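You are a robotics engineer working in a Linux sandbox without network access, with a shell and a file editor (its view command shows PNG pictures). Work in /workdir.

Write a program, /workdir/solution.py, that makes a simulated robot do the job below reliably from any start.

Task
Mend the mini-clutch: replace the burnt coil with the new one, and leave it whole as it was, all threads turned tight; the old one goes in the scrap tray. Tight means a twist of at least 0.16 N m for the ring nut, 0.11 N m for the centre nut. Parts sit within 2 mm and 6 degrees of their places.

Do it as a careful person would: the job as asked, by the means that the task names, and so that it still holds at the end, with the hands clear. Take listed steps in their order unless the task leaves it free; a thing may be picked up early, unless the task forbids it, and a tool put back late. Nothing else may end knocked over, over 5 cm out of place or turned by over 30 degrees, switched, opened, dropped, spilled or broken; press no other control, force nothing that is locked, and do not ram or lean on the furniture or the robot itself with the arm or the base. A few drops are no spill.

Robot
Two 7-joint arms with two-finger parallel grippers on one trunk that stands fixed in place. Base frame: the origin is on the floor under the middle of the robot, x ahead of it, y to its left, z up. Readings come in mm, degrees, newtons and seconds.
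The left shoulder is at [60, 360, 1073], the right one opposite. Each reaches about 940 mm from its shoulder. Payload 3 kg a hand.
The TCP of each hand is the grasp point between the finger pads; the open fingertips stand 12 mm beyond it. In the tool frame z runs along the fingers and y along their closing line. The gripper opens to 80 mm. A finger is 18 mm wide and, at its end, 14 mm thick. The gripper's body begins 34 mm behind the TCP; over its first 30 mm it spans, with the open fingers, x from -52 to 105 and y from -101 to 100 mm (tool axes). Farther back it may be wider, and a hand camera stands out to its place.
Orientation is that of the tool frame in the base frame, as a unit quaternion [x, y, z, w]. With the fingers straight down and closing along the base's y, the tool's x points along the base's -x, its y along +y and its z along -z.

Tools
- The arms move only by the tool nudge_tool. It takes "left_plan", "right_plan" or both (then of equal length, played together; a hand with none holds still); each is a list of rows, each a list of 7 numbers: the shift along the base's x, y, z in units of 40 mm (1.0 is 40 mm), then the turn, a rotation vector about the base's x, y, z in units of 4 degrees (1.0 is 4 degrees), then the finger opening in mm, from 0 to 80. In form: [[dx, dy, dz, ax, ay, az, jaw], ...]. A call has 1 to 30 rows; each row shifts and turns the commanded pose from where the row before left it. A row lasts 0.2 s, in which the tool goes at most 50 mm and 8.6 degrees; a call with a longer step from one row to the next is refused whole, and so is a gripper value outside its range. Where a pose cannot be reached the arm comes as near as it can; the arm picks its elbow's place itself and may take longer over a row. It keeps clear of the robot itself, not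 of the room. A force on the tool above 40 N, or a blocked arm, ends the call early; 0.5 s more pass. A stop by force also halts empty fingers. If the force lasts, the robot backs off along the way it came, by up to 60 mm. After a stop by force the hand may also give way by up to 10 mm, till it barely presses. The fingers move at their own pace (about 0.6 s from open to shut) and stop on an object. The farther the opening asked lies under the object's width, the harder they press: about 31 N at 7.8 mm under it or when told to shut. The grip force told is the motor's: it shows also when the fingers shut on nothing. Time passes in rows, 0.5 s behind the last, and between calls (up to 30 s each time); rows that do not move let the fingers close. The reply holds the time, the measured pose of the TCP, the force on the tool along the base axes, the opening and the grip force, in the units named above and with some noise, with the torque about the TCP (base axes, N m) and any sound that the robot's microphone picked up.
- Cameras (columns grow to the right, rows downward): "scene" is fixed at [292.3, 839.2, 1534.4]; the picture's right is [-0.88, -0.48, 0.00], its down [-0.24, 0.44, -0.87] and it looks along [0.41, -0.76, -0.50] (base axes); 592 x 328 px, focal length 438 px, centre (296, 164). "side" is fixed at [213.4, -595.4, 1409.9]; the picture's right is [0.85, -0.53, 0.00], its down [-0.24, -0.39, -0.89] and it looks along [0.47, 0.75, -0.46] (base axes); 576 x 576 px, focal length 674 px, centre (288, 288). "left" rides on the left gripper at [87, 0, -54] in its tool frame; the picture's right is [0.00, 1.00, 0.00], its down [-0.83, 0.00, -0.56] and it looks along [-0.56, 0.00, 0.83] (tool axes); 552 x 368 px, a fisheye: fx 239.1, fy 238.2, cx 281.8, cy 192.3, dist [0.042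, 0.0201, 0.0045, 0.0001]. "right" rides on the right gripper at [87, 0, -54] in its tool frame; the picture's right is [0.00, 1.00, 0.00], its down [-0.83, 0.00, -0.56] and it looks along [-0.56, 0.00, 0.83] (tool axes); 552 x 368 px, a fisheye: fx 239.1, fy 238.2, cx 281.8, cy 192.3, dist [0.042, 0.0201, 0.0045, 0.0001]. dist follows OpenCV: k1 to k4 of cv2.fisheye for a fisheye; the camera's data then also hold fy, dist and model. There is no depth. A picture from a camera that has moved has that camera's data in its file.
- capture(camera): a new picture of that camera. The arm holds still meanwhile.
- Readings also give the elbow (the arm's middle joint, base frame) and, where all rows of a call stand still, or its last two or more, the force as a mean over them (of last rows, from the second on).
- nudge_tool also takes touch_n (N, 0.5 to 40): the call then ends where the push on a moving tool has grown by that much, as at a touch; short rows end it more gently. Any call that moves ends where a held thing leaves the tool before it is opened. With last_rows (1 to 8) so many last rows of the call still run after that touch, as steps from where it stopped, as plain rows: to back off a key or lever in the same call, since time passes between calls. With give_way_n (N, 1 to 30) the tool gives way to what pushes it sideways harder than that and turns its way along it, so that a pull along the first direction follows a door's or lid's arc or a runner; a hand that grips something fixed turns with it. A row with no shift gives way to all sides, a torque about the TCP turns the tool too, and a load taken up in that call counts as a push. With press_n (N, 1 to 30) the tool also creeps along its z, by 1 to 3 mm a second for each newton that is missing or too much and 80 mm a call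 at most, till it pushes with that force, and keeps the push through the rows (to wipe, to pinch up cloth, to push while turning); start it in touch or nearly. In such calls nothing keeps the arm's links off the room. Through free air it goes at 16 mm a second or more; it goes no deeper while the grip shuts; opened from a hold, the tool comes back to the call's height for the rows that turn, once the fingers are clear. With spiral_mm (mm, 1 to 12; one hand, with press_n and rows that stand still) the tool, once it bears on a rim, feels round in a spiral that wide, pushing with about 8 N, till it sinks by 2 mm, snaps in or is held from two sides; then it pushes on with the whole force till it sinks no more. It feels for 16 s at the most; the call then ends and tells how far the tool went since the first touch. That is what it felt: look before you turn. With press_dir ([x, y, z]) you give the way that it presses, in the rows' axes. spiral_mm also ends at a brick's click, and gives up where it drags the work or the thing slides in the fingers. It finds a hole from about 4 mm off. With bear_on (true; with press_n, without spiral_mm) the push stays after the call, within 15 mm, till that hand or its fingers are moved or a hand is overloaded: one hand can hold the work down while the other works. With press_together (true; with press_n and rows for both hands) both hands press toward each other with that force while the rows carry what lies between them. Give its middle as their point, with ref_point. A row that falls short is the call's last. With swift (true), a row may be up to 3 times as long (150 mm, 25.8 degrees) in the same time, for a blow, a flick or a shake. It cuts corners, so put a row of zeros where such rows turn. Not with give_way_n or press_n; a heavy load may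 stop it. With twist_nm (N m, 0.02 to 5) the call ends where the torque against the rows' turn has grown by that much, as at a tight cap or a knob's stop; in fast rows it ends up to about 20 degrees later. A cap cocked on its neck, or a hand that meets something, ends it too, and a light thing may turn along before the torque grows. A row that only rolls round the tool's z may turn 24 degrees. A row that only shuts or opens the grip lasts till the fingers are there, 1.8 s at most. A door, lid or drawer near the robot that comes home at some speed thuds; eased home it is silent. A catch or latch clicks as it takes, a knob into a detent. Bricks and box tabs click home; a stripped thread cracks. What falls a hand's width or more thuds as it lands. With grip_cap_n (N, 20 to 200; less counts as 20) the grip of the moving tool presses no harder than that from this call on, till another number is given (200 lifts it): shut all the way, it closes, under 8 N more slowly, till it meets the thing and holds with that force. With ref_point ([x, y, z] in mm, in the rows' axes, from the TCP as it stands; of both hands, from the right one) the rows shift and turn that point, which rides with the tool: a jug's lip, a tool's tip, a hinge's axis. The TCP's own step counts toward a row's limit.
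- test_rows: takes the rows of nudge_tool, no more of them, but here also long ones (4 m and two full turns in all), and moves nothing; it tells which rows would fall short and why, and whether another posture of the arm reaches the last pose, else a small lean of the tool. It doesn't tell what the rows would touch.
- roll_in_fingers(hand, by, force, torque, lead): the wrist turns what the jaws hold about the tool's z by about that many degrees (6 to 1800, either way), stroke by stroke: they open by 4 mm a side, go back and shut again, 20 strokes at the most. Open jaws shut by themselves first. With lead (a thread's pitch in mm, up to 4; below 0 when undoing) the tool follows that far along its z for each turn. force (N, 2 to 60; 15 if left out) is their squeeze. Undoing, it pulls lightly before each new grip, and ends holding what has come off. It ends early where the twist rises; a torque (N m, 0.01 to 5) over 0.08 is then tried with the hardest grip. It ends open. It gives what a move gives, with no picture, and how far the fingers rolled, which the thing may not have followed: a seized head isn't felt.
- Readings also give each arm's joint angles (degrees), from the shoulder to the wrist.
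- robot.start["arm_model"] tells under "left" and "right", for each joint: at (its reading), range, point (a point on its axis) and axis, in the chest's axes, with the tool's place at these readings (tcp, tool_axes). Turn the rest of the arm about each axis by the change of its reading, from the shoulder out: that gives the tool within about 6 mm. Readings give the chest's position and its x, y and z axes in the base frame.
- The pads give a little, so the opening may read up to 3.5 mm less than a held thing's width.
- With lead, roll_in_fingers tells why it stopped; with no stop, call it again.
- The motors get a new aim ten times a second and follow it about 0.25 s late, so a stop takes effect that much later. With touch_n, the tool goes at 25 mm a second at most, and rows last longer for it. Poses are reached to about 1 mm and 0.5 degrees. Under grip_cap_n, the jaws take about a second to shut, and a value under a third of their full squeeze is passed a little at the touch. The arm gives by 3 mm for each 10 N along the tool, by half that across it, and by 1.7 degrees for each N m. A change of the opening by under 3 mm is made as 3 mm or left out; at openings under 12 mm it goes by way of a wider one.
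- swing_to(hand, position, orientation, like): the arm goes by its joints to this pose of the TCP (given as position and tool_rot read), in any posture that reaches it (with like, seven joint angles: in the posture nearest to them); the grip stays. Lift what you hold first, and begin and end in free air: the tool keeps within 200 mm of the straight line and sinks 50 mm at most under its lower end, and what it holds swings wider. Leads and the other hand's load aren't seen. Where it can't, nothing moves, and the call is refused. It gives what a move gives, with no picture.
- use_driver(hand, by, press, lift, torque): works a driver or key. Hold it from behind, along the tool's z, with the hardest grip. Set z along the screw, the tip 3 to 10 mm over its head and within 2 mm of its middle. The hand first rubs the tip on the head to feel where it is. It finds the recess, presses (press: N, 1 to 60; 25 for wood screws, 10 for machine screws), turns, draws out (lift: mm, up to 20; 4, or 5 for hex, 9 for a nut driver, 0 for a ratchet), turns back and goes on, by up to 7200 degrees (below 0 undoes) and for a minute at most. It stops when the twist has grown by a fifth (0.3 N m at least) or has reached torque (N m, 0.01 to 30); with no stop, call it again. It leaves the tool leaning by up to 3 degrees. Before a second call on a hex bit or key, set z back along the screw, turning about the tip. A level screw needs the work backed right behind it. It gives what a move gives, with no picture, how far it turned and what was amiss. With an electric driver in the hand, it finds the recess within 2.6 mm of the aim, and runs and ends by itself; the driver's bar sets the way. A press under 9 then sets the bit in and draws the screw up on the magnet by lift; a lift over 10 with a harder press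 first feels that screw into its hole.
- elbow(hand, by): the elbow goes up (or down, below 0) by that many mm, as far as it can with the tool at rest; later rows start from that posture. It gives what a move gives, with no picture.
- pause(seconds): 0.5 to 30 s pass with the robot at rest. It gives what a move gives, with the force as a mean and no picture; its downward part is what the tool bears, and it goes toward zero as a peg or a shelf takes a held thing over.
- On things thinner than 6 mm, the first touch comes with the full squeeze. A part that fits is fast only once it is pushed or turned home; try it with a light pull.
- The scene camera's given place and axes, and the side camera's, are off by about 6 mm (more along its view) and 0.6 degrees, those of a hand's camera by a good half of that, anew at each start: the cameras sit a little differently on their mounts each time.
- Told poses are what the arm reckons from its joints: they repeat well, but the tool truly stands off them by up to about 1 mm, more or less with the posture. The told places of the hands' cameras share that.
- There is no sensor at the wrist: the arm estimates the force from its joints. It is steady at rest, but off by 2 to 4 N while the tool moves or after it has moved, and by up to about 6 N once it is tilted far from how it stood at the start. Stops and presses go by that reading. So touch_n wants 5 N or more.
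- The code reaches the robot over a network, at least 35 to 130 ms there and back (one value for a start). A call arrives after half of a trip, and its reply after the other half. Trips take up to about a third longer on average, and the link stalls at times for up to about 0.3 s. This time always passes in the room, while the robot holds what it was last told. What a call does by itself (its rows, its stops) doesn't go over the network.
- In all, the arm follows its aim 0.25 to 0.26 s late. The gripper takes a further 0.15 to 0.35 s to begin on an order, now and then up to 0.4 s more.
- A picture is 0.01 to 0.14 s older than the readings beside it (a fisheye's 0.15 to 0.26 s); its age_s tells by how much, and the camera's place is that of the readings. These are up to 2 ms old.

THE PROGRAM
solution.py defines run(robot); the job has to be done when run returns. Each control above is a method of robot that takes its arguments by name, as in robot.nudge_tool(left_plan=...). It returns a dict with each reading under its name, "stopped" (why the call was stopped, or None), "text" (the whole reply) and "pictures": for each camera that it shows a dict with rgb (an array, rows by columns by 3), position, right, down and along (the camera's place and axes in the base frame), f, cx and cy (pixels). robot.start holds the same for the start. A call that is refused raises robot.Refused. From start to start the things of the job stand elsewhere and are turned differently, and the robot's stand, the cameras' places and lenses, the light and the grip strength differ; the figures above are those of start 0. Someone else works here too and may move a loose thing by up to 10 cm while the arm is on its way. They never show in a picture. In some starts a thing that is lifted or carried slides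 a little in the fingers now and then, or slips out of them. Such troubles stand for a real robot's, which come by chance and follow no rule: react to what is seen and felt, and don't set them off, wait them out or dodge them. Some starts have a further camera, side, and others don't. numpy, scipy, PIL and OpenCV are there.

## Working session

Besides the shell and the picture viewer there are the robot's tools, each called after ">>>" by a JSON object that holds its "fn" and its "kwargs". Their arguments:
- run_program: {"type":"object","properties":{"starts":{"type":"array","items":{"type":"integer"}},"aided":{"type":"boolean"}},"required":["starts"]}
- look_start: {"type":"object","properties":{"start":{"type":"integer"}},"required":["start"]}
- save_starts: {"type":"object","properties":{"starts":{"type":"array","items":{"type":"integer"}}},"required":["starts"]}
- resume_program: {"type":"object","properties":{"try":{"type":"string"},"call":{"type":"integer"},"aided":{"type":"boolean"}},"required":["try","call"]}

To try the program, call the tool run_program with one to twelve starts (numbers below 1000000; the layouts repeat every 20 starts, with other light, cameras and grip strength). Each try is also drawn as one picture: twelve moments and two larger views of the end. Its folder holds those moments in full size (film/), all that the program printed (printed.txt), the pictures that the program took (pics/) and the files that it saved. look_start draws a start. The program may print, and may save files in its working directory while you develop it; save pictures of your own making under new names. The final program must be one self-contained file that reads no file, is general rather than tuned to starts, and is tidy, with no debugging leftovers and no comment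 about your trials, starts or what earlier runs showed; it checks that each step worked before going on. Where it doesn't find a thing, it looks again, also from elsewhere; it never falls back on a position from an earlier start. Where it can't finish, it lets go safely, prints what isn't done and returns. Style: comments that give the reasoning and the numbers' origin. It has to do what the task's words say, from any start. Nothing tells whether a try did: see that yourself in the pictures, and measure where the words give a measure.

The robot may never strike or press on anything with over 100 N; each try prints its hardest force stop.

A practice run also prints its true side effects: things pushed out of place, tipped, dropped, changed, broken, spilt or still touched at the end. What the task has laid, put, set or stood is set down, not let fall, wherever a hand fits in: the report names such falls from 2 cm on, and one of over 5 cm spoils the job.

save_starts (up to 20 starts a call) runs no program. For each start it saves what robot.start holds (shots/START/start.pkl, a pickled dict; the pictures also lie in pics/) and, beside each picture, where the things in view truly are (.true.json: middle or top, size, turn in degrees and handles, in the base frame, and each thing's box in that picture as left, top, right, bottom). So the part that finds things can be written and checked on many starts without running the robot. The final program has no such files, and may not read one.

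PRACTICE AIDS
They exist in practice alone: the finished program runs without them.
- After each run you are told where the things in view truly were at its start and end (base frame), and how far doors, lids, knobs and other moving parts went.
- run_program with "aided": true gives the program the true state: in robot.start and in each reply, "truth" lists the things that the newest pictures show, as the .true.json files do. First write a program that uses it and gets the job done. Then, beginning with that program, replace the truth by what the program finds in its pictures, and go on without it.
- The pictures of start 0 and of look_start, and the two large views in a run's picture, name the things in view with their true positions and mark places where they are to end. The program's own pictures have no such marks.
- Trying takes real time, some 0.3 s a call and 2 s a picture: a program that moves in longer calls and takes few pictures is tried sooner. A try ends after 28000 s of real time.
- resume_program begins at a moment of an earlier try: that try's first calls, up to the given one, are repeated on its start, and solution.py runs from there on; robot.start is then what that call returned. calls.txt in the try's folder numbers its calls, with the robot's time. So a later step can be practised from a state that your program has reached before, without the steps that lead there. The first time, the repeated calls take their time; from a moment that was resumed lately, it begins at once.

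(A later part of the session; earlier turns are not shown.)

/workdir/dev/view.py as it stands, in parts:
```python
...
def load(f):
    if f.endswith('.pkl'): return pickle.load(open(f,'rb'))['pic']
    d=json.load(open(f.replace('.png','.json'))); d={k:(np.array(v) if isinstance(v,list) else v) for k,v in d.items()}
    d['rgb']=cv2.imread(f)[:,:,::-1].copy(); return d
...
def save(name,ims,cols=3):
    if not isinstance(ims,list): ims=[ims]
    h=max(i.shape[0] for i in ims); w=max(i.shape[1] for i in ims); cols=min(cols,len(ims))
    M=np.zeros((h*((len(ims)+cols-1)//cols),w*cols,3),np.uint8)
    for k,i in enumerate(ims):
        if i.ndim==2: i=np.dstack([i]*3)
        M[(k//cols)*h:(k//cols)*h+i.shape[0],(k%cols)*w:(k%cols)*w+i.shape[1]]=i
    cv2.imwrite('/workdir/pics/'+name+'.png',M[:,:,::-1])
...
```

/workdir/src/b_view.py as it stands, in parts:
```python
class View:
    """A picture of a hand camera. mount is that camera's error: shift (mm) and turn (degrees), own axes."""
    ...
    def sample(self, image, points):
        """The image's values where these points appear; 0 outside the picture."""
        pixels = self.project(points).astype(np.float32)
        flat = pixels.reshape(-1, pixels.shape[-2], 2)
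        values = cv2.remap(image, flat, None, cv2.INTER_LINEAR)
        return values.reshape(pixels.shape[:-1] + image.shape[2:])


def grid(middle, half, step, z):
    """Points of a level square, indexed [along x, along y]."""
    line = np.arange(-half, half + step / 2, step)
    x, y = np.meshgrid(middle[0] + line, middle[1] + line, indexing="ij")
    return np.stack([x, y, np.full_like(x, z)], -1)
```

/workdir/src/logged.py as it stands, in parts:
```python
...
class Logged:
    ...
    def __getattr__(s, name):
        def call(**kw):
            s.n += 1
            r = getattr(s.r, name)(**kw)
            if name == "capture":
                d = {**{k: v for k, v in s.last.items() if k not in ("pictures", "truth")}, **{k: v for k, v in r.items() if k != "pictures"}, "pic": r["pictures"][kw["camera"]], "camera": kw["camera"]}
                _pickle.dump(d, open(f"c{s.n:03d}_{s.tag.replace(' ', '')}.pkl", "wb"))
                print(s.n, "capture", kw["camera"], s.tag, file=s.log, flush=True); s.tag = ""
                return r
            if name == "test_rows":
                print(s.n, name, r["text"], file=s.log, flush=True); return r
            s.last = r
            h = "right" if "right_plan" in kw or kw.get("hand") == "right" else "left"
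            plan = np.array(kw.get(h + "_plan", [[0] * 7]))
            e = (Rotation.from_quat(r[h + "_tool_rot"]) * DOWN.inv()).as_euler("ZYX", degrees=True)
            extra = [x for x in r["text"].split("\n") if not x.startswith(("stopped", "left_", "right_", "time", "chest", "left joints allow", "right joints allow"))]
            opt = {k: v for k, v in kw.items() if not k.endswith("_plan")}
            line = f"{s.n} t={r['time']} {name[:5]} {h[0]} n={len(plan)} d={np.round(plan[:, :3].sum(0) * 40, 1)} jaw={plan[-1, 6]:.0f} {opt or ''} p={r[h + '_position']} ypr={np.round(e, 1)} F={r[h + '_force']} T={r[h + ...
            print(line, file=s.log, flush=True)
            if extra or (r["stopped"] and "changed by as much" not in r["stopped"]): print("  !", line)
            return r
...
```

```bash
cd /workdir && cat dev/view.py && ls runs/025_start0 | head -150 && ls runs/025_start0/film | head -20 && cat /tmp/t2.py
```

```text
import sys,json,cv2,numpy as np,pickle
def load(f):
    if f.endswith('.pkl'): return pickle.load(open(f,'rb'))['pic']
    d=json.load(open(f.replace('.png','.json'))); d={k:(np.array(v) if isinstance(v,list) else v) for k,v in d.items()}
    d['rgb']=cv2.imread(f)[:,:,::-1].copy(); return d
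def project(c,P):
    d=np.asarray(P,float)-c['position']
    x,y,z=d@c['right'],d@c['down'],d@c['along']
    if 'dist' in c:
        r=np.hypot(x,y)+1e-9; t=np.arctan2(r,z); k=c['dist']
        td=t*(1+k[0]*t**2+k[1]*t**4+k[2]*t**6+k[3]*t**8)
        return np.stack([c['cx']+c['f']*td*x/r,c['cy']+c['fy']*td*y/r],-1)
    return np.stack([c['cx']+c['f']*x/z,c['cy']+c['f']*y/z],-1)
def ray(c,uv):
    uv=np.asarray(uv,float)
    x=(uv[...,0]-c['cx'])/c['f']; y=(uv[...,1]-c['cy'])/c.get('fy',c['f'])
    if 'dist' in c:
        td=np.hypot(x,y)+1e-9; t=td.copy(); k=c['dist']
        for _ in range(12): t=td/(1+k[0]*t**2+k[1]*t**4+k[2]*t**6+k[3]*t**8)
        x,y,z=np.sin(t)*x/td,np.sin(t)*y/td,np.cos(t)
    else: z=np.ones_like(x)
    d=x[...,None]*c['right']+y[...,None]*c['down']+z[...,None]*c['along']
    return d/np.linalg.norm(d,axis=-1,keepdims=True)
def plane(c,o,u,v,w,h,res):
    a=(np.arange(int(w/res))+.5)*res-w/2; b=(np.arange(int(h/res))+.5)*res-h/2
    P=np.array(o)+a[None,:,None]*np.array(u)+b[:,None,None]*np.array(v)
    m=project(c,P).astype(np.float32)
    return cv2.remap(c['rgb'],m[...,0],m[...,1],cv2.INTER_CUBIC)
def look(c,target,size=120,n=700):
    """perspective crop looking at target, upright"""
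    t=np.array(target,float); d=t-c['position']; d/=np.linalg.norm(d)
    u=np.cross(d,[0,0,1.]); 
    if np.linalg.norm(u)<.1: u=np.array([0,-1.,0])
    u/=np.linalg.norm(u); v=np.cross(d,u)
    return plane(c,t,u,v,size,size,size/n)
def save(name,ims,cols=3):
    if not isinstance(ims,list): ims=[ims]
    h=max(i.shape[0] for i in ims); w=max(i.shape[1] for i in ims); cols=min(cols,len(ims))
    M=np.zeros((h*((len(ims)+cols-1)//cols),w*cols,3),np.uint8)
    for k,i in enumerate(ims):
        if i.ndim==2: i=np.dstack([i]*3)
        M[(k//cols)*h:(k//cols)*h+i.shape[0],(k%cols)*w:(k%cols)*w+i.shape[1]]=i
    cv2.imwrite('/workdir/pics/'+name+'.png',M[:,:,::-1])
def look_ov(c,target,size,n,circles=(),pts=()):
    t=np.array(target,float); d=t-c['position']; D=np.linalg.norm(d); d/=D
    u=np.cross(d,[0,0,1.]); u/=np.linalg.norm(u); v=np.cross(d,u)
    im=plane(c,t,u,v,size,size,size/n).copy()
    def pr(P):
        q=np.asarray(P,float)-c['position']; k=D/(q@d)
        return np.stack([(q@u)*k,(q@v)*k],-1)*n/size+n/2-.5
    a=np.linspace(0,2*np.pi,48,endpoint=False)
    for (x,y,z,r) in circles:
        for p in pr(np.stack([x+r*np.cos(a),y+r*np.sin(a),z+0*a],-1)): cv2.circle(im,(int(round(p[0])),int(round(p[1]))),1,(0,255,0),-1)
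    for P in pts:
        p=pr(P); cv2.drawMarker(im,(int(round(p[0])),int(round(p[1]))),(255,0,255),0,8)
    return im
c000_start.pkl
c002_cal_hi_right.pkl
c004_cal0_right.pkl
c006_cal1_right.pkl
c008_cal2_right.pkl
c010_cal3_right.pkl
c012_cal4_right.pkl
c014_cal5_right.pkl
c017_cal_hi_left.pkl
c019_cal0_left.pkl
c021_cal1_left.pkl
c023_cal2_left.pkl
c025_cal3_left.pkl
c027_cal4_left.pkl
c029_cal5_left.pkl
c033_axis-180.pkl
c035_axis-90.pkl
c037_axis0.pkl
c051_on_dustcap.pkl
c058_seated_dustcap.pkl
c061_off_dustcap.pkl
c063_hover_dustcap.pkl
c068_parked_dustcap.pkl
c070_on_centrenut.pkl
c102_off_centrenut.pkl
c104_hover_centrenut.pkl
c109_parked_centrenut.pkl
c111_on_clutchplate.pkl
c116_seated_clutchplate.pkl
c118_off_clutchplate.pkl
c120_hover_clutchplate.pkl
c125_parked_clutchplate.pkl
c127_on_gapshim.pkl
c132_seated_gapshim.pkl
c134_off_gapshim.pkl
c136_hover_gapshim.pkl
c139_low_gapshim.pkl
c143_parked_gapshim.pkl
c145_on_ringnut.pkl
c176_off_ringnut.pkl
c178_hover_ringnut.pkl
c183_parked_ringnut.pkl
c185_on_six-ribpulley.pkl
c190_seated_six-ribpulley.pkl
c192_off_six-ribpulley.pkl
c194_hover_six-ribpulley.pkl
c199_parked_six-ribpulley.pkl
c202_right_over.pkl
c204_on_old.pkl
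c211_seated_old.pkl
c213_off_old.pkl
c215_tray.pkl
c217_hover_burntcoil.pkl
c222_parked_burntcoil.pkl
c224_far_newcoil.pkl
c226_near_newcoil.pkl
c228_near_newcoil.pkl
c230_near_newcoil.pkl
c237_gripped_newcoil.pkl
c239_lifted_newcoil.pkl
c241_above_newcoil.pkl
c248_fitted_newcoil.pkl
c250_in_newcoil.pkl
c253_far_six-ribpulley.pkl
c255_near_six-ribpulley.pkl
c260_gripped_six-ribpulley.pkl
c262_lifted_six-ribpulley.pkl
c264_above_six-ribpulley.pkl
c269_fitted_six-ribpulley.pkl
c271_in_six-ribpulley.pkl
c273_far_ringnut.pkl
c275_near_ringnut.pkl
c283_gripped_ringnut.pkl
c285_lifted_ringnut.pkl
c287_above_ringnut.pkl
c294_fitted_ringnut.pkl
c323_in_ringnut.pkl
c325_far_gapshim.pkl
c327_near_gapshim.pkl
c333_gripped_gapshim.pkl
c335_lifted_gapshim.pkl
c337_above_gapshim.pkl
c344_fitted_gapshim.pkl
c346_in_gapshim.pkl
c348_far_clutchplate.pkl
c350_near_clutchplate.pkl
c357_gripped_clutchplate.pkl
c359_lifted_clutchplate.pkl
c361_above_clutchplate.pkl
c369_fitted_clutchplate.pkl
c371_in_clutchplate.pkl
c373_far_centrenut.pkl
c375_near_centrenut.pkl
c382_gripped_centrenut.pkl
c384_lifted_centrenut.pkl
c386_above_centrenut.pkl
c391_fitted_centrenut.pkl
c431_cam.pkl
c433_in_centrenut.pkl
c435_far_dustcap.pkl
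c437_near_dustcap.pkl
c442_gripped_dustcap.pkl
c444_lifted_dustcap.pkl
c446_above_dustcap.pkl
c453_fitted_dustcap.pkl
c460_in_dustcap.pkl
calls.txt
film
film.png
log.txt
mount_left.npy
mount_right.npy
pics
printed.txt
solution.py
00_0s.png
01_41s.png
02_64s.png
03_98s.png
04_130s.png
05_187s.png
06_235s.png
07_331s.png
08_410s.png
09_571s.png
10_669s.png
11_770s.png
exec(open('/workdir/dev/core.py').read())
# (r,z) contrast maps: near arc, far arc
ims=[]
for n,R,H in [('dust cap',16,22),('centre nut',12,14),('clutch plate',50,30),('gap shim',22,24),('ring nut',25,14),('six-rib pulley',53,38),('new coil',41,28)]:
    rs=np.arange(1,R,0.25); zs=np.arange(-3,H,0.25); acc=np.zeros((len(zs),len(rs),3)); k=0
    for run in RUNS:
        for tag in ('near_','far_','parked_'):
            v,d=vw(run,tag+n.replace(' ',''))
            if v is None: continue
            c=tcentre(truth(d,n)); az=np.arctan2(*(v.eye-c)[1::-1]); tab=cal(run,d['camera'])[6]
            a=az+np.linspace(-np.pi,np.pi,36,endpoint=False); img=v.rgb.astype(np.float32)
            def P(dr): return np.stack(np.broadcast_arrays(c[0]+(rs[None,:,None]+dr)*np.cos(a),c[1]+(rs[None,:,None]+dr)*np.sin(a),tab+zs[:,None,None]),-1)
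            g=np.sqrt(np.linalg.norm(v.sample(img,P(.5))-v.sample(img,P(-.5)),axis=-1))
            near=np.cos(a-az)>0
            acc[...,0]+=g[...,near].mean(-1); acc[...,2]+=g[...,~near].mean(-1); acc[...,1]+=g.mean(-1); k+=1
    acc/=k; 
    from scipy.ndimage import maximum_filter
    for ch,nm in ((0,'near'),(2,'far'),(1,'all')):
        A=acc[...,ch]; m=(A==maximum_filter(A,9)); I=np.argwhere(m); I=sorted(I,key=lambda i:-A[tuple(i)])[:6]
        print(n,nm,[(float(rs[j]),float(zs[i]),round(float(A[i,j]),1)) for i,j in I])
```

View /workdir/start0/pics/000_left.png

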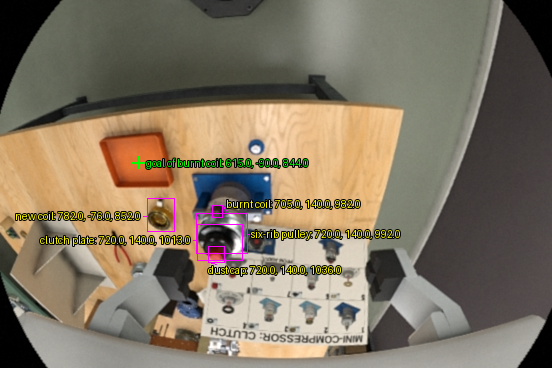

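View /workdir/start0/pics/000_scene.png

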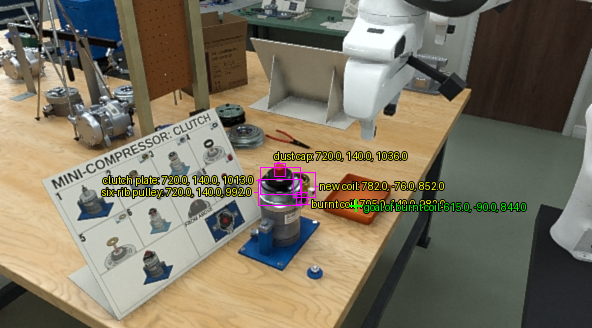

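```bash
cd /workdir && cat > /tmp/v1.py <<'E'
exec(open('/workdir/dev/core.py').read())
import json
ims=[]
for s in range(20):
    st=pickle.load(open(f'shots/{s}/start.pkl','rb'))
    v=View(st['pictures']['left'],np.zeros(6))
    pts=grid([750,50],550,3.5,840)
    im=v.sample(v.rgb,pts)[::-1,::-1][70:260].copy()
    cv2.putText(im,str(s),(5,15),0,.5,(255,255,255),1)
    ims.append(im)
    print(s,st['left_position'],st['right_position'],list(st['pictures']))
save('ov20',ims,4)
E
python3 /tmp/v1.py; ls shots/0 shots/0/pics; cat shots/0/pics/*left.true.json | head -80
```

```text
0 [469.9, 260.6, 1262.2] [467.8, -129.2, 1305.0] ['scene', 'right', 'left', 'side']
1 [489.1, 221.8, 1326.2] [610.6, -324.5, 1283.9] ['scene', 'right', 'left', 'side']
2 [644.8, 188.4, 1234.4] [518.3, -307.7, 1223.2] ['scene', 'right', 'left', 'side']
3 [533.4, 247.3, 1240.7] [549.1, -241.8, 1278.4] ['scene', 'right', 'left', 'side']
4 [585.2, 255.5, 1256.0] [601.3, -210.0, 1225.1] ['scene', 'right', 'left', 'side']
5 [533.3, 172.6, 1257.4] [547.7, -255.5, 1324.5] ['scene', 'right', 'left', 'side']
6 [560.1, 203.9, 1298.8] [608.0, -253.0, 1268.4] ['scene', 'right', 'left', 'side']
7 [494.7, 229.8, 1312.0] [499.2, -164.5, 1249.5] ['scene', 'right', 'left', 'side']
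8 [560.3, 314.8, 1273.3] [491.0, -198.6, 1315.1] ['scene', 'right', 'left', 'side']
9 [523.8, 211.5, 1242.9] [559.7, -296.5, 1300.6] ['scene', 'right', 'left', 'side']
10 [554.3, 270.2, 1286.8] [585.8, -301.9, 1328.5] ['scene', 'right', 'left', 'side']
11 [565.9, 144.3, 1259.6] [607.7, -323.0, 1282.0] ['scene', 'right', 'left', 'side']
12 [592.5, 189.3, 1225.8] [451.3, -177.2, 1325.5] ['scene', 'right', 'left', 'side']
13 [557.0, 201.0, 1228.5] [528.6, -296.8, 1260.1] ['scene', 'right', 'left', 'side']
14 [496.6, 164.9, 1304.9] [505.9, -280.5, 1224.4] ['scene', 'right', 'left', 'side']
15 [464.6, 139.8, 1314.2] [485.4, -214.2, 1324.1] ['scene', 'right', 'left', 'side']
16 [551.6, 175.2, 1289.9] [596.9, -261.5, 1238.4] ['scene', 'right', 'left', 'side']
17 [464.4, 140.5, 1326.7] [453.9, -172.2, 1272.2] ['scene', 'right', 'left', 'side']
18 [535.5, 331.9, 1248.5] [473.6, -106.0, 1327.6] ['scene', 'right', 'left', 'side']
19 [515.0, 193.6, 1279.3] [590.4, -270.4, 1234.6] ['scene', 'right', 'left', 'side']
shots/0:
pics
start.pkl

shots/0/pics:
000_left.json
000_left.png
000_left.true.json
000_right.json
000_right.png
000_right.true.json
000_scene.json
000_scene.png
000_scene.true.json
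000_side.json
000_side.png
000_side.true.json
{"time_s": 0.0, "things": [{"name": "new coil", "centre": [782.0, -76.0, 852.0], "size": [73.0, 103.0, 24.0], "yaw": -108.0, "tilt": 0, "foot_top_z": [840.0, 864.0], "box": [147, 198, 174, 231]}, {"name": "six-rib pulley", "centre": [720.0, 140.0, 992.0], "size": [96.0, 96.0, 33.0], "yaw": -90.0, "tilt": 0, "foot_top_z": [975.0, 1008.0], "box": [196, 213, 247, 253]}, {"name": "clutch plate", "centre": [720.0, 140.0, 1013.0], "size": [88.0, 88.0, 26.0], "yaw": -90.0, "tilt": 0, "foot_top_z": [1000.0, 1026.0], "box": [197, 224, 242, 260]}, {"name": "dust cap", "centre": [720.0, 140.0, 1036.0], "size": [25.0, 25.0, 18.0], "yaw": -90.0, "tilt": 0, "foot_top_z": [1027.0, 1045.0], "box": [208, 246, 224, 262]}, {"name": "burnt coil", "centre": [705.0, 140.0, 982.0], "size": [73.0, 103.0, 24.0], "yaw": -90.0, "tilt": 0, "foot_top_z": [970.0, 994.0], "box": [212, 205, 222, 217]}, {"name": "scrap", "top": [615.0, -90.0, 844.0], "size": [164.0, 129.0], "yaw": -90.0}]}
```

View /workdir/pics/ov20.png

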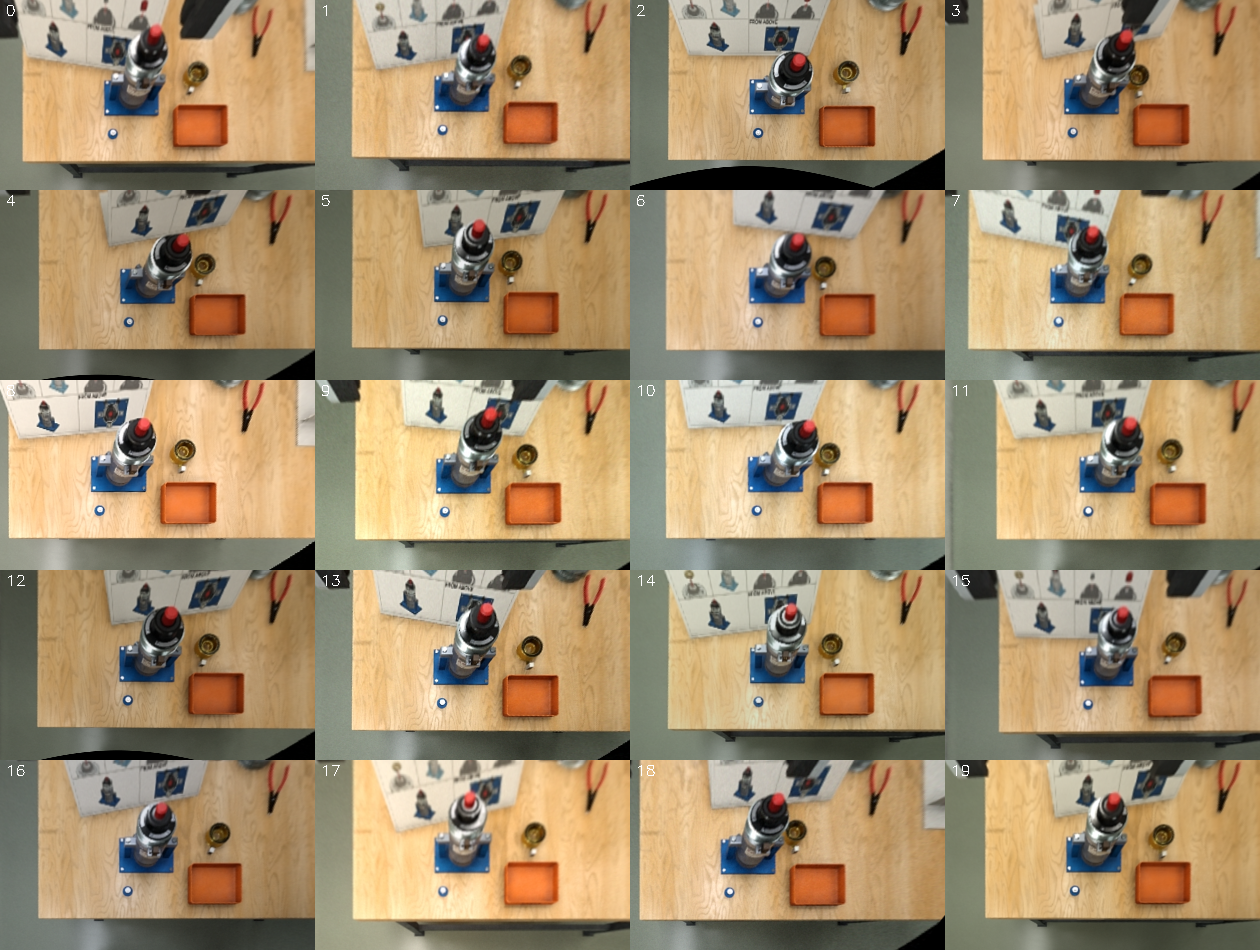

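```bash
cd /workdir && grep -l "roll_in\|spiral\|twist_nm" dev/*.py; grep -h "roll_in\|spiral\|twist_nm" dev/e*.py | head -20; for r in runs/0*; do grep -H -i "roll\|spiral\|twist" $r/printed.txt 2>/dev/null | cut -c1-420 | head -8; done | head -70
```

```text
dev/e13.py
dev/e16.py
dev/e3.py
dev/e4.py
dev/e7.py
        L.rows([[0,0,-1.5/360*16/40,0,0,-4,0]]*18,'on',twist_nm=0.35)
        L.rows([[0,0,-1.25/360*15/40,0,0,-3.75,0]]*20,'on',twist_nm=0.3)
    L.rows([[0,0,0,0,0,1,0]]*15,'undo',twist_nm=0.4); L.snap('tnutturn')
        r=L.call('roll_in_fingers',hand='left',by=-720,force=20,lead=-1.25)
        L.rows([[0,0,0,0,0,2,0]]*3,'undo0',twist_nm=0.8)
        L.rows([[0,0,1.25/360*18/40,0,0,4.5,0]]*14,'undo',twist_nm=0.8)
runs/006_start2/printed.txt:[108.9] roll_in_fingers left p=[ 719.9   90.1 1044.1] ypr=[60.3  0.5 -0.2] F=[0.3, 0.2, 1.3] T=[-0.12, 0.07, -0.02] w=21.5 g=0.0 stop=None
runs/006_start2/printed.txt:      ['fingers rolled: -720.0', 'strokes: 5']
runs/006_start2/printed.txt:[168.7] roll_in_fingers left p=[ 720.1   90.1 1047. ] ypr=[60.3  0.6 -0.7] F=[0.3, 0.6, 1.5] T=[-0.05, -0.03, 0.05] w=21.5 g=0.0 stop=None
runs/006_start2/printed.txt:      ['fingers rolled: -720.0', 'strokes: 5']
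runs/006_start2/printed.txt:[226.4] roll_in_fingers left p=[ 719.9   90.5 1054.9] ypr=[60.3  0.6 -1.2] F=[-0.6, -0.2, 0.5] T=[0.07, 0.11, -0.17] w=12.5 g=18.6 stop=it has come off its thread and is still held
runs/006_start2/printed.txt:      ['fingers rolled: -720.0', 'strokes: 5', 'stopped: it has come off its thread and is still held']
runs/024_start3/printed.txt:   TWIST [-0.11, -0.1, -0.1] {'name': 'ring nut', 'centre': [720.0, 90.0, 1013.0], 'size': [42.0, 42.0, 9.0], 'yaw': -149.0, 'tilt': 0, 'foot_top_z': [1009.0, 1018.0]}
runs/024_start3/printed.txt:   TWIST [0.07, 0.05, 0.03] {'name': 'ring nut', 'centre': [720.0, 90.0, 1013.0], 'size': [42.0, 42.0, 9.0], 'yaw': 150.0, 'tilt': 0, 'foot_top_z': [1008.0, 1018.0]}
runs/024_start3/printed.txt:   TWIST [0.0, 0.0, 0.0] {'name': 'ring nut', 'centre': [720.0, 90.0, 1013.0], 'size': [42.0, 42.0, 9.0], 'yaw': 150.0, 'tilt': 0, 'foot_top_z': [1008.0, 1017.0]}
runs/024_start3/printed.txt:   TWIST [-0.02, -0.03, -0.02] {'name': 'ring nut', 'centre': [720.0, 90.0, 1013.0], 'size': [42.0, 42.0, 9.0], 'yaw': 150.0, 'tilt': 0, 'foot_top_z': [1008.0, 1017.0]}
runs/024_start3/printed.txt:   TWIST [-0.06, -0.06, -0.06] {'name': 'ring nut', 'centre': [720.0, 90.0, 1013.0], 'size': [42.0, 42.0, 9.0], 'yaw': 150.0, 'tilt': 0, 'foot_top_z': [1008.0, 1017.0]}
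runs/024_start3/printed.txt:   TWIST [-0.05, -0.04, -0.08] {'name': 'ring nut', 'centre': [720.0, 90.0, 1013.0], 'size': [42.0, 42.0, 9.0], 'yaw': 150.0, 'tilt': 0, 'foot_top_z': [1008.0, 1017.0]}
runs/024_start3/printed.txt:   TWIST [0.12, 0.12, 0.14] {'name': 'centre nut', 'centre': [720.0, 90.0, 1032.0], 'size': [17.0, 17.0, 10.0], 'yaw': 124.0, 'tilt': 0, 'foot_top_z': [1028.0, 1037.0]}
```

```bash
cd /workdir && for r in 025_start0 025_start12 025_start17 025_start18; do echo == $r; grep -h "SCREW [6789]\|CAM\|FIT\|HUB\|CENTRE\|PUSH" runs/$r/printed.txt | cut -c1-420; done
```

```text
== 025_start0
   HUB 1026.4 [-1.9 -0.5  0.2]
   CENTRE -90 [ 720.2  140.1 1041.9] [-3.1 -1.1 -1.4] 24.1
   CENTRE 0 [ 719.5  139.8 1042.4] [-0.8 -2.9 -1. ] 24.1
   FIT new coil z-goal 0.2 xy [ 0.3 -0.2] [ 2.   0.6 -1.1]
   FIT six-rib pulley z-goal -0.7 xy [-0.1 -0.2] [-2.1 -1.   3.5]
   FIT ring nut z-goal -0.3 xy [0.  0.5] [-1.7 -0.8  0.7]
   SCREW 6 z0-z -0.5 gain -0.9 F [-5.1 -1.7 -0.7] T 0.05 w 40.9 g 30.7 []
   SCREW 7 z0-z -0.6 gain 0.5 F [-0.7 -0.9  2.5] T 0.4 w 40.9 g 30.8 [(40.9, 0.08), (40.9, 0.06), (40.9, 0.35), (41.2, 0.35), (40.6, 0.42), (40.9, 0.4)]
   FIT gap shim z-goal -0.3 xy [-0.3 -0.1] [-1.2  0.6  1.2]
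   FIT clutch plate z-goal -0.4 xy [-0.3 -0.1] [-1.1  0.4 -2.3]
   FIT centre nut z-goal -1.0 xy [-0.2  0.3] [-1.9 -1.1  0.8]
   SCREW 6 z0-z 0.2 gain -1.3 F [-1.5 -1.5 -0.2] T 0.09 w 12.2 g 31.7 []
   SCREW 7 z0-z -0.1 gain -0.1 F [ 2.3 -3.1  0.1] T 0.22 w 13.9 g 31.6 [(12.2, 0.14), (12.2, 0.11), (12.5, 0.28), (13.9, 0.22)]
   CAM [(13.9, 0.19), (13.6, 0.18), (13.6, 0.17), (13.3, 0.01), (12.8, 0.08), (12.2, 0.04), (12.2, 0.31), (12.5, 0.3), (13.0, 0.28), (13.3, 0.24), (13.6, 0.26), (13.9, 0.31), (13.9, 0.2), (13.9, 0.23)]
   FIT dust cap z-goal -0.2 xy [-0.2 -0.2] [-1.4 -0.5 -0.2]
   PUSH -0.20000000000004547 [-3.9  0.6 10.9] False
   PUSH -0.2999999999999545 [-3.4 -0.3 15.3] False
   PUSH -0.40000000000009095 [-6.2  1.6 18.7] False
   PUSH -1.400000000000091 [-10.    1.1  19.7] True
== 025_start12
   HUB 1026.7 [-0.7  1.1  0.8]
   CENTRE -90 [ 720.    90.5 1041.9] [1.3 0.3 0.8] 24.2
   CENTRE 0 [ 720.    89.9 1042.2] [-0.6 -2.8 -0.2] 24.2
   FIT new coil z-goal -1.2 xy [0.3 0.1] [ 5.2 -0.8  6.8]
   FIT six-rib pulley z-goal -0.8 xy [0.6 0.6] [-2.5  1.8  4.6]
   FIT ring nut z-goal -0.9 xy [0.4 0.3] [1.2 1.4 2.2]
   SCREW 6 z0-z 0.4 gain -1.3 F [1.  0.6 4.8] T 0.16 w 40.8 g 26.7 []
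   SCREW 7 z0-z -0.0 gain -0.1 F [-0.8  0.5  2.2] T 0.29 w 40.8 g 27.8 [(40.8, 0.21), (40.8, 0.04), (40.8, 0.63), (40.8, 0.32), (40.6, 0.43), (40.8, 0.29)]
   FIT gap shim z-goal -0.4 xy [ 0.2 -0.6] [ 1.2 -1.   6.5]
   FIT clutch plate z-goal -1.3 xy [-0.2 -0.1] [-3.2  3.3  6.6]
   FIT centre nut z-goal -0.7 xy [0.3 0.5] [1.  1.4 3.9]
   SCREW 6 z0-z -0.2 gain -0.6 F [0.1 1.3 3.2] T 0.19 w 12.2 g 26.4 []
   SCREW 7 z0-z 0.5 gain -0.1 F [-0.6  1.1  3. ] T 0.35 w 13.0 g 28.5 [(12.2, 0.13), (12.2, 0.11), (13.0, 0.35)]
   CAM [(13.3, 0.42), (13.5, 0.49), (13.8, 0.19), (13.8, 0.34), (13.8, 0.21), (13.8, 0.22), (13.5, 0.2), (13.0, 0.09), (12.5, 0.03), (12.2, 0.12), (12.2, 0.52), (12.7, 0.48), (13.0, 0.5), (13.5, 0.47)]
   FIT dust cap z-goal -0.5 xy [ 0.3 -0.1] [0.3 1.3 3.2]
   PUSH -0.40000000000009095 [ 0.8  1.6 13. ] False
   PUSH -1.2000000000000455 [-2.2  3.  17.1] True
== 025_start17
   HUB 1027.3 [-0.1  0.  -0.3]
   CENTRE -90 [ 720.2   89.8 1042.2] [ 1.8 -0.1 -0.1] 24.0
   CENTRE 0 [ 719.9   90.1 1042.4] [ 0.3 -0.6  1.3] 24.0
   FIT new coil z-goal -1.2 xy [-0.1  0. ] [ 0.7 -0.1  4.6]
   FIT six-rib pulley z-goal -1.0 xy [0.3 0.1] [ 1.7  1.5 -1.2]
   FIT ring nut z-goal -1.4 xy [-0.6  0.1] [ 0.  -0.4  0.5]
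   SCREW 6 z0-z 0.3 gain -1.4 F [ 4.4  0.8 -1.1] T -0.19 w 40.8 g 26.4 []
   SCREW 7 z0-z 0.2 gain -0.2 F [ 0.3  0.2 -0.8] T 0.0 w 40.8 g 27.0 [(40.8, -0.14), (40.8, -0.13), (40.8, 0.12), (40.8, 0.21), (40.5, 0.01), (40.8, 0.0), (40.8, 0.19), (40.5, 0.06), (40.8, 0.07), (41.1, 0.15), (40.5, 0.0), (40.8, -0.16), (41.1, -0.08), (40.5, 0.08), (40.8, 0.0)]
   SCREW 8 z0-z -0.4 gain 0.7 F [ 0.1  0.5 -1.5] T 0.03 w 40.8 g 25.9 [(41.1, 0.09), (40.8, 0.08), (41.1, -0.19), (41.1, -0.07), (40.8, -0.05), (41.1, 0.07), (41.1, 0.02), (40.8, 0.03), (41.1, -0.15), (41.1, -0.07), (40.5, 0.05), (40.8, -0.02), (41.1, 0.04), (40.5, 0.02), (40.8, 0.03)]
   SCREW 9 z0-z 0.0 gain 0.4 F [ 1.8  1.6 -0.8] T -0.04 w 40.8 g 26.1 [(41.1, 0.15), (40.5, -0.13), (40.8, -0.05), (41.1, 0.2), (40.5, -0.07), (40.8, -0.08), (41.1, -0.03), (40.5, -0.11), (40.8, -0.03), (40.8, 0.25), (40.5, 0.06), (40.8, -0.1), (41.1, 0.07), (40.5, 0.0), (40.8, -0.04)]
   FIT gap shim z-goal -1.2 xy [0.  0.3] [0.4 1.2 2.7]
   FIT clutch plate z-goal -0.7 xy [0. 0.] [-1.4  1.5  4.2]
   FIT centre nut z-goal -1.0 xy [-0.1  0.6] [1.6 0.3 0.5]
   SCREW 6 z0-z 0.1 gain -1.2 F [ 0.2  0.5 -1.3] T -0.18 w 12.3 g 28.4 []
   SCREW 7 z0-z 0.8 gain -0.3 F [-0.3  1.4 -0.7] T -0.19 w 13.8 g 34.8 [(12.3, -0.23), (12.3, -0.26), (12.9, -0.03), (13.8, -0.19)]
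   CAM [(13.8, -0.17), (13.5, -0.25), (13.2, -0.21), (12.9, -0.22), (12.6, -0.26), (12.3, -0.07), (12.3, 0.02), (12.9, -0.01), (13.2, 0.01), (13.5, -0.03), (13.8, -0.06), (13.8, -0.08), (13.5, -0.13), (13.5, -0.23)]
   FIT dust cap z-goal -1.3 xy [ 0.2 -0.5] [-0.5  0.5  0.9]
   PUSH -0.1999999999998181 [ 0.1  0.4 11.1] False
   PUSH -1.2999999999999545 [-2.9  1.5 14.8] True
== 025_start18
   HUB 1026.3 [-0.6 -0.3 -0.8]
   CENTRE -90 [ 719.7  189.8 1041.4] [-1.  -0.8 -1.6] 24.1
   CENTRE 0 [ 720.   189.8 1041.5] [ 0.  -2.6 -0.8] 24.1
   FIT new coil z-goal -0.3 xy [0.3 0.4] [-1.5  2.5  4.3]
   FIT six-rib pulley z-goal -0.1 xy [0.6 0.3] [-2.  -0.9 -5.9]
   FIT ring nut z-goal -0.4 xy [-0.4  0.2] [-0.4 -1.1  1. ]
   SCREW 6 z0-z -0.2 gain -1.4 F [-4.7 -4.2  0.4] T 0.11 w 40.9 g 29.4 []
   SCREW 7 z0-z -0.1 gain -0.1 F [-0.6 -0.6 -1.1] T 0.17 w 40.9 g 28.7 [(40.9, 0.14), (40.9, 0.12), (40.9, 0.38), (40.9, 0.44), (40.5, 0.51), (40.9, 0.17)]
   FIT gap shim z-goal 0.2 xy [ 0.1 -0.3] [-1.2 -0.2  1.3]
   FIT clutch plate z-goal 0.0 xy [0.3 0.3] [-0.7 -1.  -3.4]
   FIT centre nut z-goal 0.2 xy [ 0.3 -0.1] [-0.7 -0.4 -1.4]
   SCREW 6 z0-z 0.2 gain -1.2 F [ 0.1 -1.7  1.5] T 0.03 w 12.2 g 29.1 []
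   SCREW 7 z0-z -0.3 gain -0.1 F [-0.3 -2.6 -1.2] T 0.0 w 13.9 g 29.0 [(12.2, 0.02), (12.2, 0.08), (12.7, 0.32), (13.9, 0.0)]
   CAM [(13.9, 0.03), (13.9, 0.06), (13.5, -0.08), (13.1, -0.05), (12.7, -0.03), (12.3, 0.13), (12.2, 0.04), (12.5, 0.15), (13.1, 0.23), (13.5, 0.09), (13.7, 0.34), (13.9, 0.19), (13.9, 0.25), (13.9, 0.07)]
   FIT dust cap z-goal -0.3 xy [-0.2 -0.3] [ 0.3 -0.4 -1.7]
   PUSH -0.2999999999999545 [-3.   0.8  8.9] False
   PUSH -1.3999999999998636 [-6.3  2.1 12.8] True
```

```bash
cd /workdir && for r in 025_start0 025_start12 025_start17 025_start18; do echo == $r; grep -h "IN {\|UNDO 0\|INHAND off_\(ring\|centre\)\|INHAND fitted_\(ring\|centre\)\|^   {" runs/$r/printed.txt | cut -c1-330; done; cat dev/e13.py; cat runs/018_start2/printed.txt | cut -c1-250 | tail -40
```

```text
== 025_start0
   UNDO 0 z0-z -0.2 gain 1.1 F [ -2.4  -2.5 -10.5] w 12.5 12.2 xy [0.  0.3]
   INHAND off_centre nut centre nut tool xyz [ 0.2  0.  11. ] base [  0.   -0.2 -11. ] tilt 0 yaw 145.0 w 12.2
   UNDO 0 z0-z -0.3 gain 1.4 F [-0.4 -2.5 -7.7] w 41.2 41.2 xy [-0.1 -0.9]
   INHAND off_ring nut ring nut tool xyz [ 0.2  0.3 10.5] base [ -0.3  -0.2 -10.5] tilt 0 yaw 151.0 w 41.2
   IN {'name': 'new coil', 'centre': [706.0, 140.0, 982.0], 'size': [73.0, 103.0, 24.0], 'yaw': -90.0, 'tilt': 0, 'foot_top_z': [970.0, 994.0]}
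   IN {'name': 'six-rib pulley', 'centre': [720.0, 140.0, 992.0], 'size': [96.0, 96.0, 33.0], 'yaw': -90.0, 'tilt': 0, 'foot_top_z': [975.0, 1008.0]}
   INHAND fitted_ring nut ring nut tool xyz [-0.2 -0.1 10.7] base [  0.1   0.2 -10.7] tilt 0 yaw 152.0 w 40.9
   IN {'name': 'ring nut', 'centre': [720.0, 140.0, 1013.0], 'size': [42.0, 42.0, 9.0], 'yaw': 150.0, 'tilt': 0, 'foot_top_z': [1008.0, 1017.0]}
   IN {'name': 'gap shim', 'centre': [720.0, 140.0, 1021.0], 'size': [35.0, 35.0, 2.0], 'yaw': -102.0, 'tilt': 0, 'foot_top_z': [1020.0, 1022.0]}
   IN {'name': 'clutch plate', 'centre': [720.0, 140.0, 1013.0], 'size': [88.0, 88.0, 26.0], 'yaw': -90.0, 'tilt': 0, 'foot_top_z': [1000.0, 1026.0]}
   INHAND fitted_centre nut centre nut tool xyz [-0.7  0.1 11.2] base [  0.    0.7 -11.2] tilt 0 yaw 145.0 w 12.2
   IN {'name': 'centre nut', 'centre': [720.0, 140.0, 1031.0], 'size': [17.0, 17.0, 10.0], 'yaw': 151.0, 'tilt': 0, 'foot_top_z': [1026.0, 1036.0]}
   IN {'name': 'dust cap', 'centre': [720.0, 140.0, 1036.0], 'size': [25.0, 25.0, 18.0], 'yaw': -90.0, 'tilt': 0, 'foot_top_z': [1027.0, 1045.0]}
== 025_start12
   UNDO 0 z0-z 1.0 gain 1.0 F [-0.6  0.1 -8.5] w 12.5 12.2 xy [0. 0.]
   INHAND off_centre nut centre nut tool xyz [-0.6 -0.5 12.8] base [  0.6   0.6 -12.8] tilt 0 yaw 145.0 w 12.2
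   UNDO 0 z0-z -0.2 gain 1.2 F [ 1.5 -0.4 -4.5] w 41.1 41.1 xy [-0.1  0.9]
   INHAND off_ring nut ring nut tool xyz [-1.   0.1 10.8] base [  0.    1.  -10.8] tilt 0 yaw 152.0 w 40.8
   IN {'name': 'new coil', 'centre': [705.0, 90.0, 982.0], 'size': [73.0, 103.0, 24.0], 'yaw': -90.0, 'tilt': 0, 'foot_top_z': [970.0, 994.0]}
   IN {'name': 'six-rib pulley', 'centre': [720.0, 90.0, 992.0], 'size': [96.0, 96.0, 33.0], 'yaw': -90.0, 'tilt': 0, 'foot_top_z': [975.0, 1008.0]}
   INHAND fitted_ring nut ring nut tool xyz [0.2 0.1 9.8] base [-0.1 -0.2 -9.8] tilt 0 yaw 152.0 w 41.1
   IN {'name': 'ring nut', 'centre': [720.0, 90.0, 1013.0], 'size': [42.0, 42.0, 9.0], 'yaw': 150.0, 'tilt': 0, 'foot_top_z': [1008.0, 1017.0]}
   IN {'name': 'gap shim', 'centre': [720.0, 90.0, 1021.0], 'size': [35.0, 35.0, 2.0], 'yaw': -79.0, 'tilt': 0, 'foot_top_z': [1020.0, 1022.0]}
   IN {'name': 'clutch plate', 'centre': [720.0, 90.0, 1013.0], 'size': [88.0, 88.0, 26.0], 'yaw': -91.0, 'tilt': 0, 'foot_top_z': [1000.0, 1026.0]}
   INHAND fitted_centre nut centre nut tool xyz [-0.1  0.2 10.6] base [ -0.2   0.1 -10.6] tilt 0 yaw 145.0 w 12.2
   IN {'name': 'centre nut', 'centre': [720.0, 90.0, 1031.0], 'size': [17.0, 17.0, 10.0], 'yaw': 152.0, 'tilt': 0, 'foot_top_z': [1026.0, 1036.0]}
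   IN {'name': 'dust cap', 'centre': [720.0, 90.0, 1036.0], 'size': [25.0, 25.0, 18.0], 'yaw': -90.0, 'tilt': 0, 'foot_top_z': [1027.0, 1045.0]}
== 025_start17
   UNDO 0 z0-z -0.1 gain 1.1 F [-1.5 -0.5 -7.5] w 12.3 12.0 xy [0.3 0.5]
   INHAND off_centre nut centre nut tool xyz [ 0.1 -0.3 13.5] base [  0.3  -0.1 -13.5] tilt 0 yaw 145.0 w 12.3
   UNDO 0 z0-z 0.4 gain 1.4 F [-0.7 -4.1 -5.8] w 40.8 40.8 xy [0.4 0.3]
   INHAND off_ring nut ring nut tool xyz [-0.1  0.2 11.9] base [ -0.2   0.1 -11.9] tilt 0 yaw 154.0 w 40.8
   IN {'name': 'new coil', 'centre': [705.0, 90.0, 982.0], 'size': [73.0, 103.0, 24.0], 'yaw': -90.0, 'tilt': 0, 'foot_top_z': [970.0, 994.0]}
   IN {'name': 'six-rib pulley', 'centre': [720.0, 90.0, 992.0], 'size': [96.0, 96.0, 33.0], 'yaw': -90.0, 'tilt': 0, 'foot_top_z': [975.0, 1008.0]}
   INHAND fitted_ring nut ring nut tool xyz [-1.3  0.2  9.9] base [-0.1  1.3 -9.9] tilt 0 yaw 153.0 w 41.1
   IN {'name': 'ring nut', 'centre': [720.0, 90.0, 1013.0], 'size': [42.0, 42.0, 9.0], 'yaw': 152.0, 'tilt': 0, 'foot_top_z': [1008.0, 1017.0]}
   IN {'name': 'gap shim', 'centre': [720.0, 90.0, 1021.0], 'size': [35.0, 35.0, 2.0], 'yaw': -89.0, 'tilt': 0, 'foot_top_z': [1020.0, 1022.0]}
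   IN {'name': 'clutch plate', 'centre': [720.0, 90.0, 1013.0], 'size': [88.0, 88.0, 26.0], 'yaw': -91.0, 'tilt': 0, 'foot_top_z': [1000.0, 1026.0]}
   INHAND fitted_centre nut centre nut tool xyz [-0.9  0.3 11.1] base [ -0.2   0.9 -11.1] tilt 0 yaw 145.0 w 12.3
   IN {'name': 'centre nut', 'centre': [720.0, 90.0, 1031.0], 'size': [17.0, 17.0, 10.0], 'yaw': 154.0, 'tilt': 0, 'foot_top_z': [1026.0, 1036.0]}
   IN {'name': 'dust cap', 'centre': [720.0, 90.0, 1036.0], 'size': [25.0, 25.0, 18.0], 'yaw': -91.0, 'tilt': 0, 'foot_top_z': [1027.0, 1045.0]}
== 025_start18
   UNDO 0 z0-z 0.1 gain 1.1 F [-5.1 -2.1 -7.1] w 12.5 12.2 xy [-0.2 -0.5]
   INHAND off_centre nut centre nut tool xyz [ 0.   0.  11.2] base [ -0.1  -0.1 -11.2] tilt 0 yaw 145.0 w 12.2
   UNDO 0 z0-z -0.2 gain 1.3 F [ 0.2 -4.8 -6.5] w 41.0 41.0 xy [-0.3  0. ]
   INHAND off_ring nut ring nut tool xyz [-0.3 -0.4 10.2] base [  0.4   0.3 -10.2] tilt 0 yaw 151.0 w 41.0
   IN {'name': 'new coil', 'centre': [705.0, 190.0, 982.0], 'size': [73.0, 103.0, 24.0], 'yaw': -90.0, 'tilt': 0, 'foot_top_z': [970.0, 994.0]}
   IN {'name': 'six-rib pulley', 'centre': [720.0, 190.0, 992.0], 'size': [96.0, 96.0, 33.0], 'yaw': -90.0, 'tilt': 0, 'foot_top_z': [975.0, 1008.0]}
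   INHAND fitted_ring nut ring nut tool xyz [ 0.3 -0.2  9.4] base [ 0.2 -0.3 -9.4] tilt 0 yaw 151.0 w 41.0
   IN {'name': 'ring nut', 'centre': [720.0, 190.0, 1013.0], 'size': [42.0, 42.0, 9.0], 'yaw': 150.0, 'tilt': 0, 'foot_top_z': [1008.0, 1017.0]}
   IN {'name': 'gap shim', 'centre': [720.0, 190.0, 1021.0], 'size': [35.0, 35.0, 2.0], 'yaw': -86.0, 'tilt': 0, 'foot_top_z': [1020.0, 1022.0]}
   IN {'name': 'clutch plate', 'centre': [720.0, 190.0, 1013.0], 'size': [88.0, 88.0, 26.0], 'yaw': -90.0, 'tilt': 0, 'foot_top_z': [1000.0, 1026.0]}
   INHAND fitted_centre nut centre nut tool xyz [ 0.1 -0.2 11.5] base [  0.2  -0.1 -11.5] tilt 0 yaw 145.0 w 12.2
   IN {'name': 'centre nut', 'centre': [720.0, 190.0, 1031.0], 'size': [17.0, 17.0, 10.0], 'yaw': 152.0, 'tilt': 0, 'foot_top_z': [1026.0, 1036.0]}
   IN {'name': 'dust cap', 'centre': [720.0, 190.0, 1036.0], 'size': [25.0, 25.0, 18.0], 'yaw': -91.0, 'tilt': 0, 'foot_top_z': [1027.0, 1045.0]}
def run(robot):
    L=Arm(robot,'left'); C=np.array([720,90.]); L.jaw=0
    WATCH[:]=['ring nut']
    L.rows([[0,0,0,0,0,0,0]]*4,'press',press_n=5)
    for i in range(10):
        L.rows([[0,0,-1.5/360*16/40,0,0,-4,0]]*18,'on',twist_nm=0.35)
        st=L.last['stopped']
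        L.rows([[0]*7]*2,'rest')
        L.snap(f'tring{i}')
        if st: break
        L.grip(52)
        L.rows([[0,0,0,0,0,6,52]]*12,'back')
        if i==2: L.go(L.p-[0,0,2.5])
        L.grip(0,grip_cap_n=60)
    for i in range(4):
        L.rows([[0,0,0,0,0,-0.5,0]]*1+[[0]*7]*2,'more')
    L.snap('tringend')
[834.2] grip left p=[ 720.8   90.4 1022.7] ypr=[ 4.7 -0.2 -0. ] F=[1.2, 0.8, 1.2] T=[0.03, -0.03, 0.35] w=40.5 g=35.9 stop=
[(0.5, 41.0, 36.9), (0.6, 41.0, 36.9), (0.58, 41.0, 37.0), (0.5, 41.0, 37.3), (0.27, 41.0, 36.7), (0.14, 41.0, 37.2), (0.29, 41.0, 37.2), (0.44, 41.0, 36.9), (0.48, 40.5, 36.3), (0.4, 40.5, 36.0), (0.46, 41.0, 37.2), (0.52, 41.0, 37.3), (0.57, 41.0, 
   truth: [('ring nut', [720.0, 90.0, 1013.0], -39.0, 0)]
[846.1] grip left p=[ 720.2   89.3 1022.8] ypr=[-37.8  -0.1   0. ] F=[0.0, 1.3, 0.4] T=[-0.2, 0.01, 0.02] w=52.0 g=0.0 stop=
   fine 1 [-0.4  0.3 -0.4]
[855.3] down left p=[592.3 154.9 868.3] ypr=[ 0.2 -0.   0.2] F=[0.1, 1.7, 2.3] T=[-0.45, 0.11, -0.18] w=48.0 g=0.0 stop=
[856.9] grip left p=[592.4 154.9 868.3] ypr=[ 0.2 -0.   0.2] F=[0.0, 2.1, 0.6] T=[-0.51, 0.1, -0.14] w=34.0 g=17.4 stop=
[857.8] lift left p=[592.3 155.  898.6] ypr=[0.2 0.1 0.2] F=[-1.9, -0.5, -0.9] T=[-0.04, -0.27, -0.09] w=34.0 g=17.8 stop=
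   truth: [('gap shim', [592.0, 155.0, 890.0], -91.0, 26)]
   fine 3 [ 0.9  0.1 -0.5]
[864.2] set left p=[594.8 154.8 865.5] ypr=[0.1 0.1 0. ] F=[-0.6, -0.7, 1.7] T=[-0.08, -0.17, 0.12] w=34.0 g=16.9 stop=stopped in row 9 (left hand): the force on the tool changed by as much as w
   truth: [('gap shim', [594.0, 154.0, 857.0], -91.0, 4)]
[865.4] grip left p=[594.8 154.8 865.4] ypr=[0.1 0.1 0. ] F=[-0.5, -0.7, 1.5] T=[-0.1, -0.18, 0.12] w=48.0 g=0.0 stop=
   truth: [('gap shim', [594.0, 154.0, 857.0], -91.0, 0)]
   fine 3 [0.2 0.5 0. ]
[872.0] down left p=[594.8 155.2 865.9] ypr=[-0.   0.1 -0.2] F=[0.2, 0.4, 1.4] T=[-0.07, 0.01, 0.02] w=48.0 g=0.2 stop=
[873.6] grip left p=[594.9 155.2 866. ] ypr=[-0.   0.1 -0.2] F=[0.2, 0.5, 1.3] T=[-0.06, 0.0, 0.02] w=34.0 g=17.6 stop=
   truth: [('gap shim', [594.0, 155.0, 887.0], -91.0, 0)]
   fine 0 [-0.1  0.1  0.1]
   truth: [('gap shim', [720.0, 90.0, 1033.0], -91.0, 0)]
[882.9] set left p=[ 720.    90.3 1030.6] ypr=[ 0.  -0.1 -0.2] F=[-0.3, 0.3, 1.4] T=[-0.13, -0.02, 0.01] w=34.0 g=17.1 stop=stopped in row 9 (left hand): the force on the tool changed by as much as w
   truth: [('gap shim', [720.0, 90.0, 1021.0], -91.0, 0)]
[884.1] grip left p=[ 720.    90.3 1030.6] ypr=[ 0.  -0.1 -0.2] F=[-0.5, 0.3, 1.1] T=[-0.12, -0.01, 0.01] w=48.0 g=0.0 stop=
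   truth: [('gap shim', [720.0, 90.0, 1021.0], -91.0, 0)]
   fine 1 [ 0.  -0.1  0.2]
[895.9] down left p=[640.4 380.4 864.4] ypr=[-0.2 -0.2 -0.3] F=[-0.8, 0.4, 3.0] T=[-0.27, -0.03, -0.05] w=72.0 g=0.0 stop=
[897.6] grip left p=[640.4 380.4 864.4] ypr=[-0.2 -0.2 -0.3] F=[-0.2, 0.8, 3.0] T=[-0.33, 0.04, -0.06] w=57.8 g=37.4 stop=
[898.6] lift left p=[640.6 379.6 894.1] ypr=[-0.2 -0.3  0. ] F=[-1.8, -0.5, -3.2] T=[-0.11, -0.13, -0.1] w=57.8 g=36.7 stop=
   truth: [('clutch plate', [640.0, 380.0, 883.0], -90.0, 0)]
   fine 3 [ 0.3  0.2 -0.5]
   truth: [('clutch plate', [720.0, 90.0, 1058.0], -90.0, 1)]
[911.1] insert left p=[ 720.7   90.2 1024.9] ypr=[-0.1 -0.2  0.2] F=[-0.5, 0.4, -2.5] T=[-0.04, 0.03, 0.03] w=57.8 g=36.5 stop=stopped in row 17 (left hand): the force on the tool changed by as much as 
   truth: [('clutch plate', [720.0, 90.0, 1013.0], -90.0, 0)]
[912.1] grip left p=[ 720.    89.8 1024.7] ypr=[-0.2  0.2  0.2] F=[0.3, 0.5, 1.0] T=[-0.07, 0.13, 0.12] w=71.8 g=0.0 stop=
   truth: [('clutch plate', [720.0, 90.0, 1013.0], -90.0, 0)]
```

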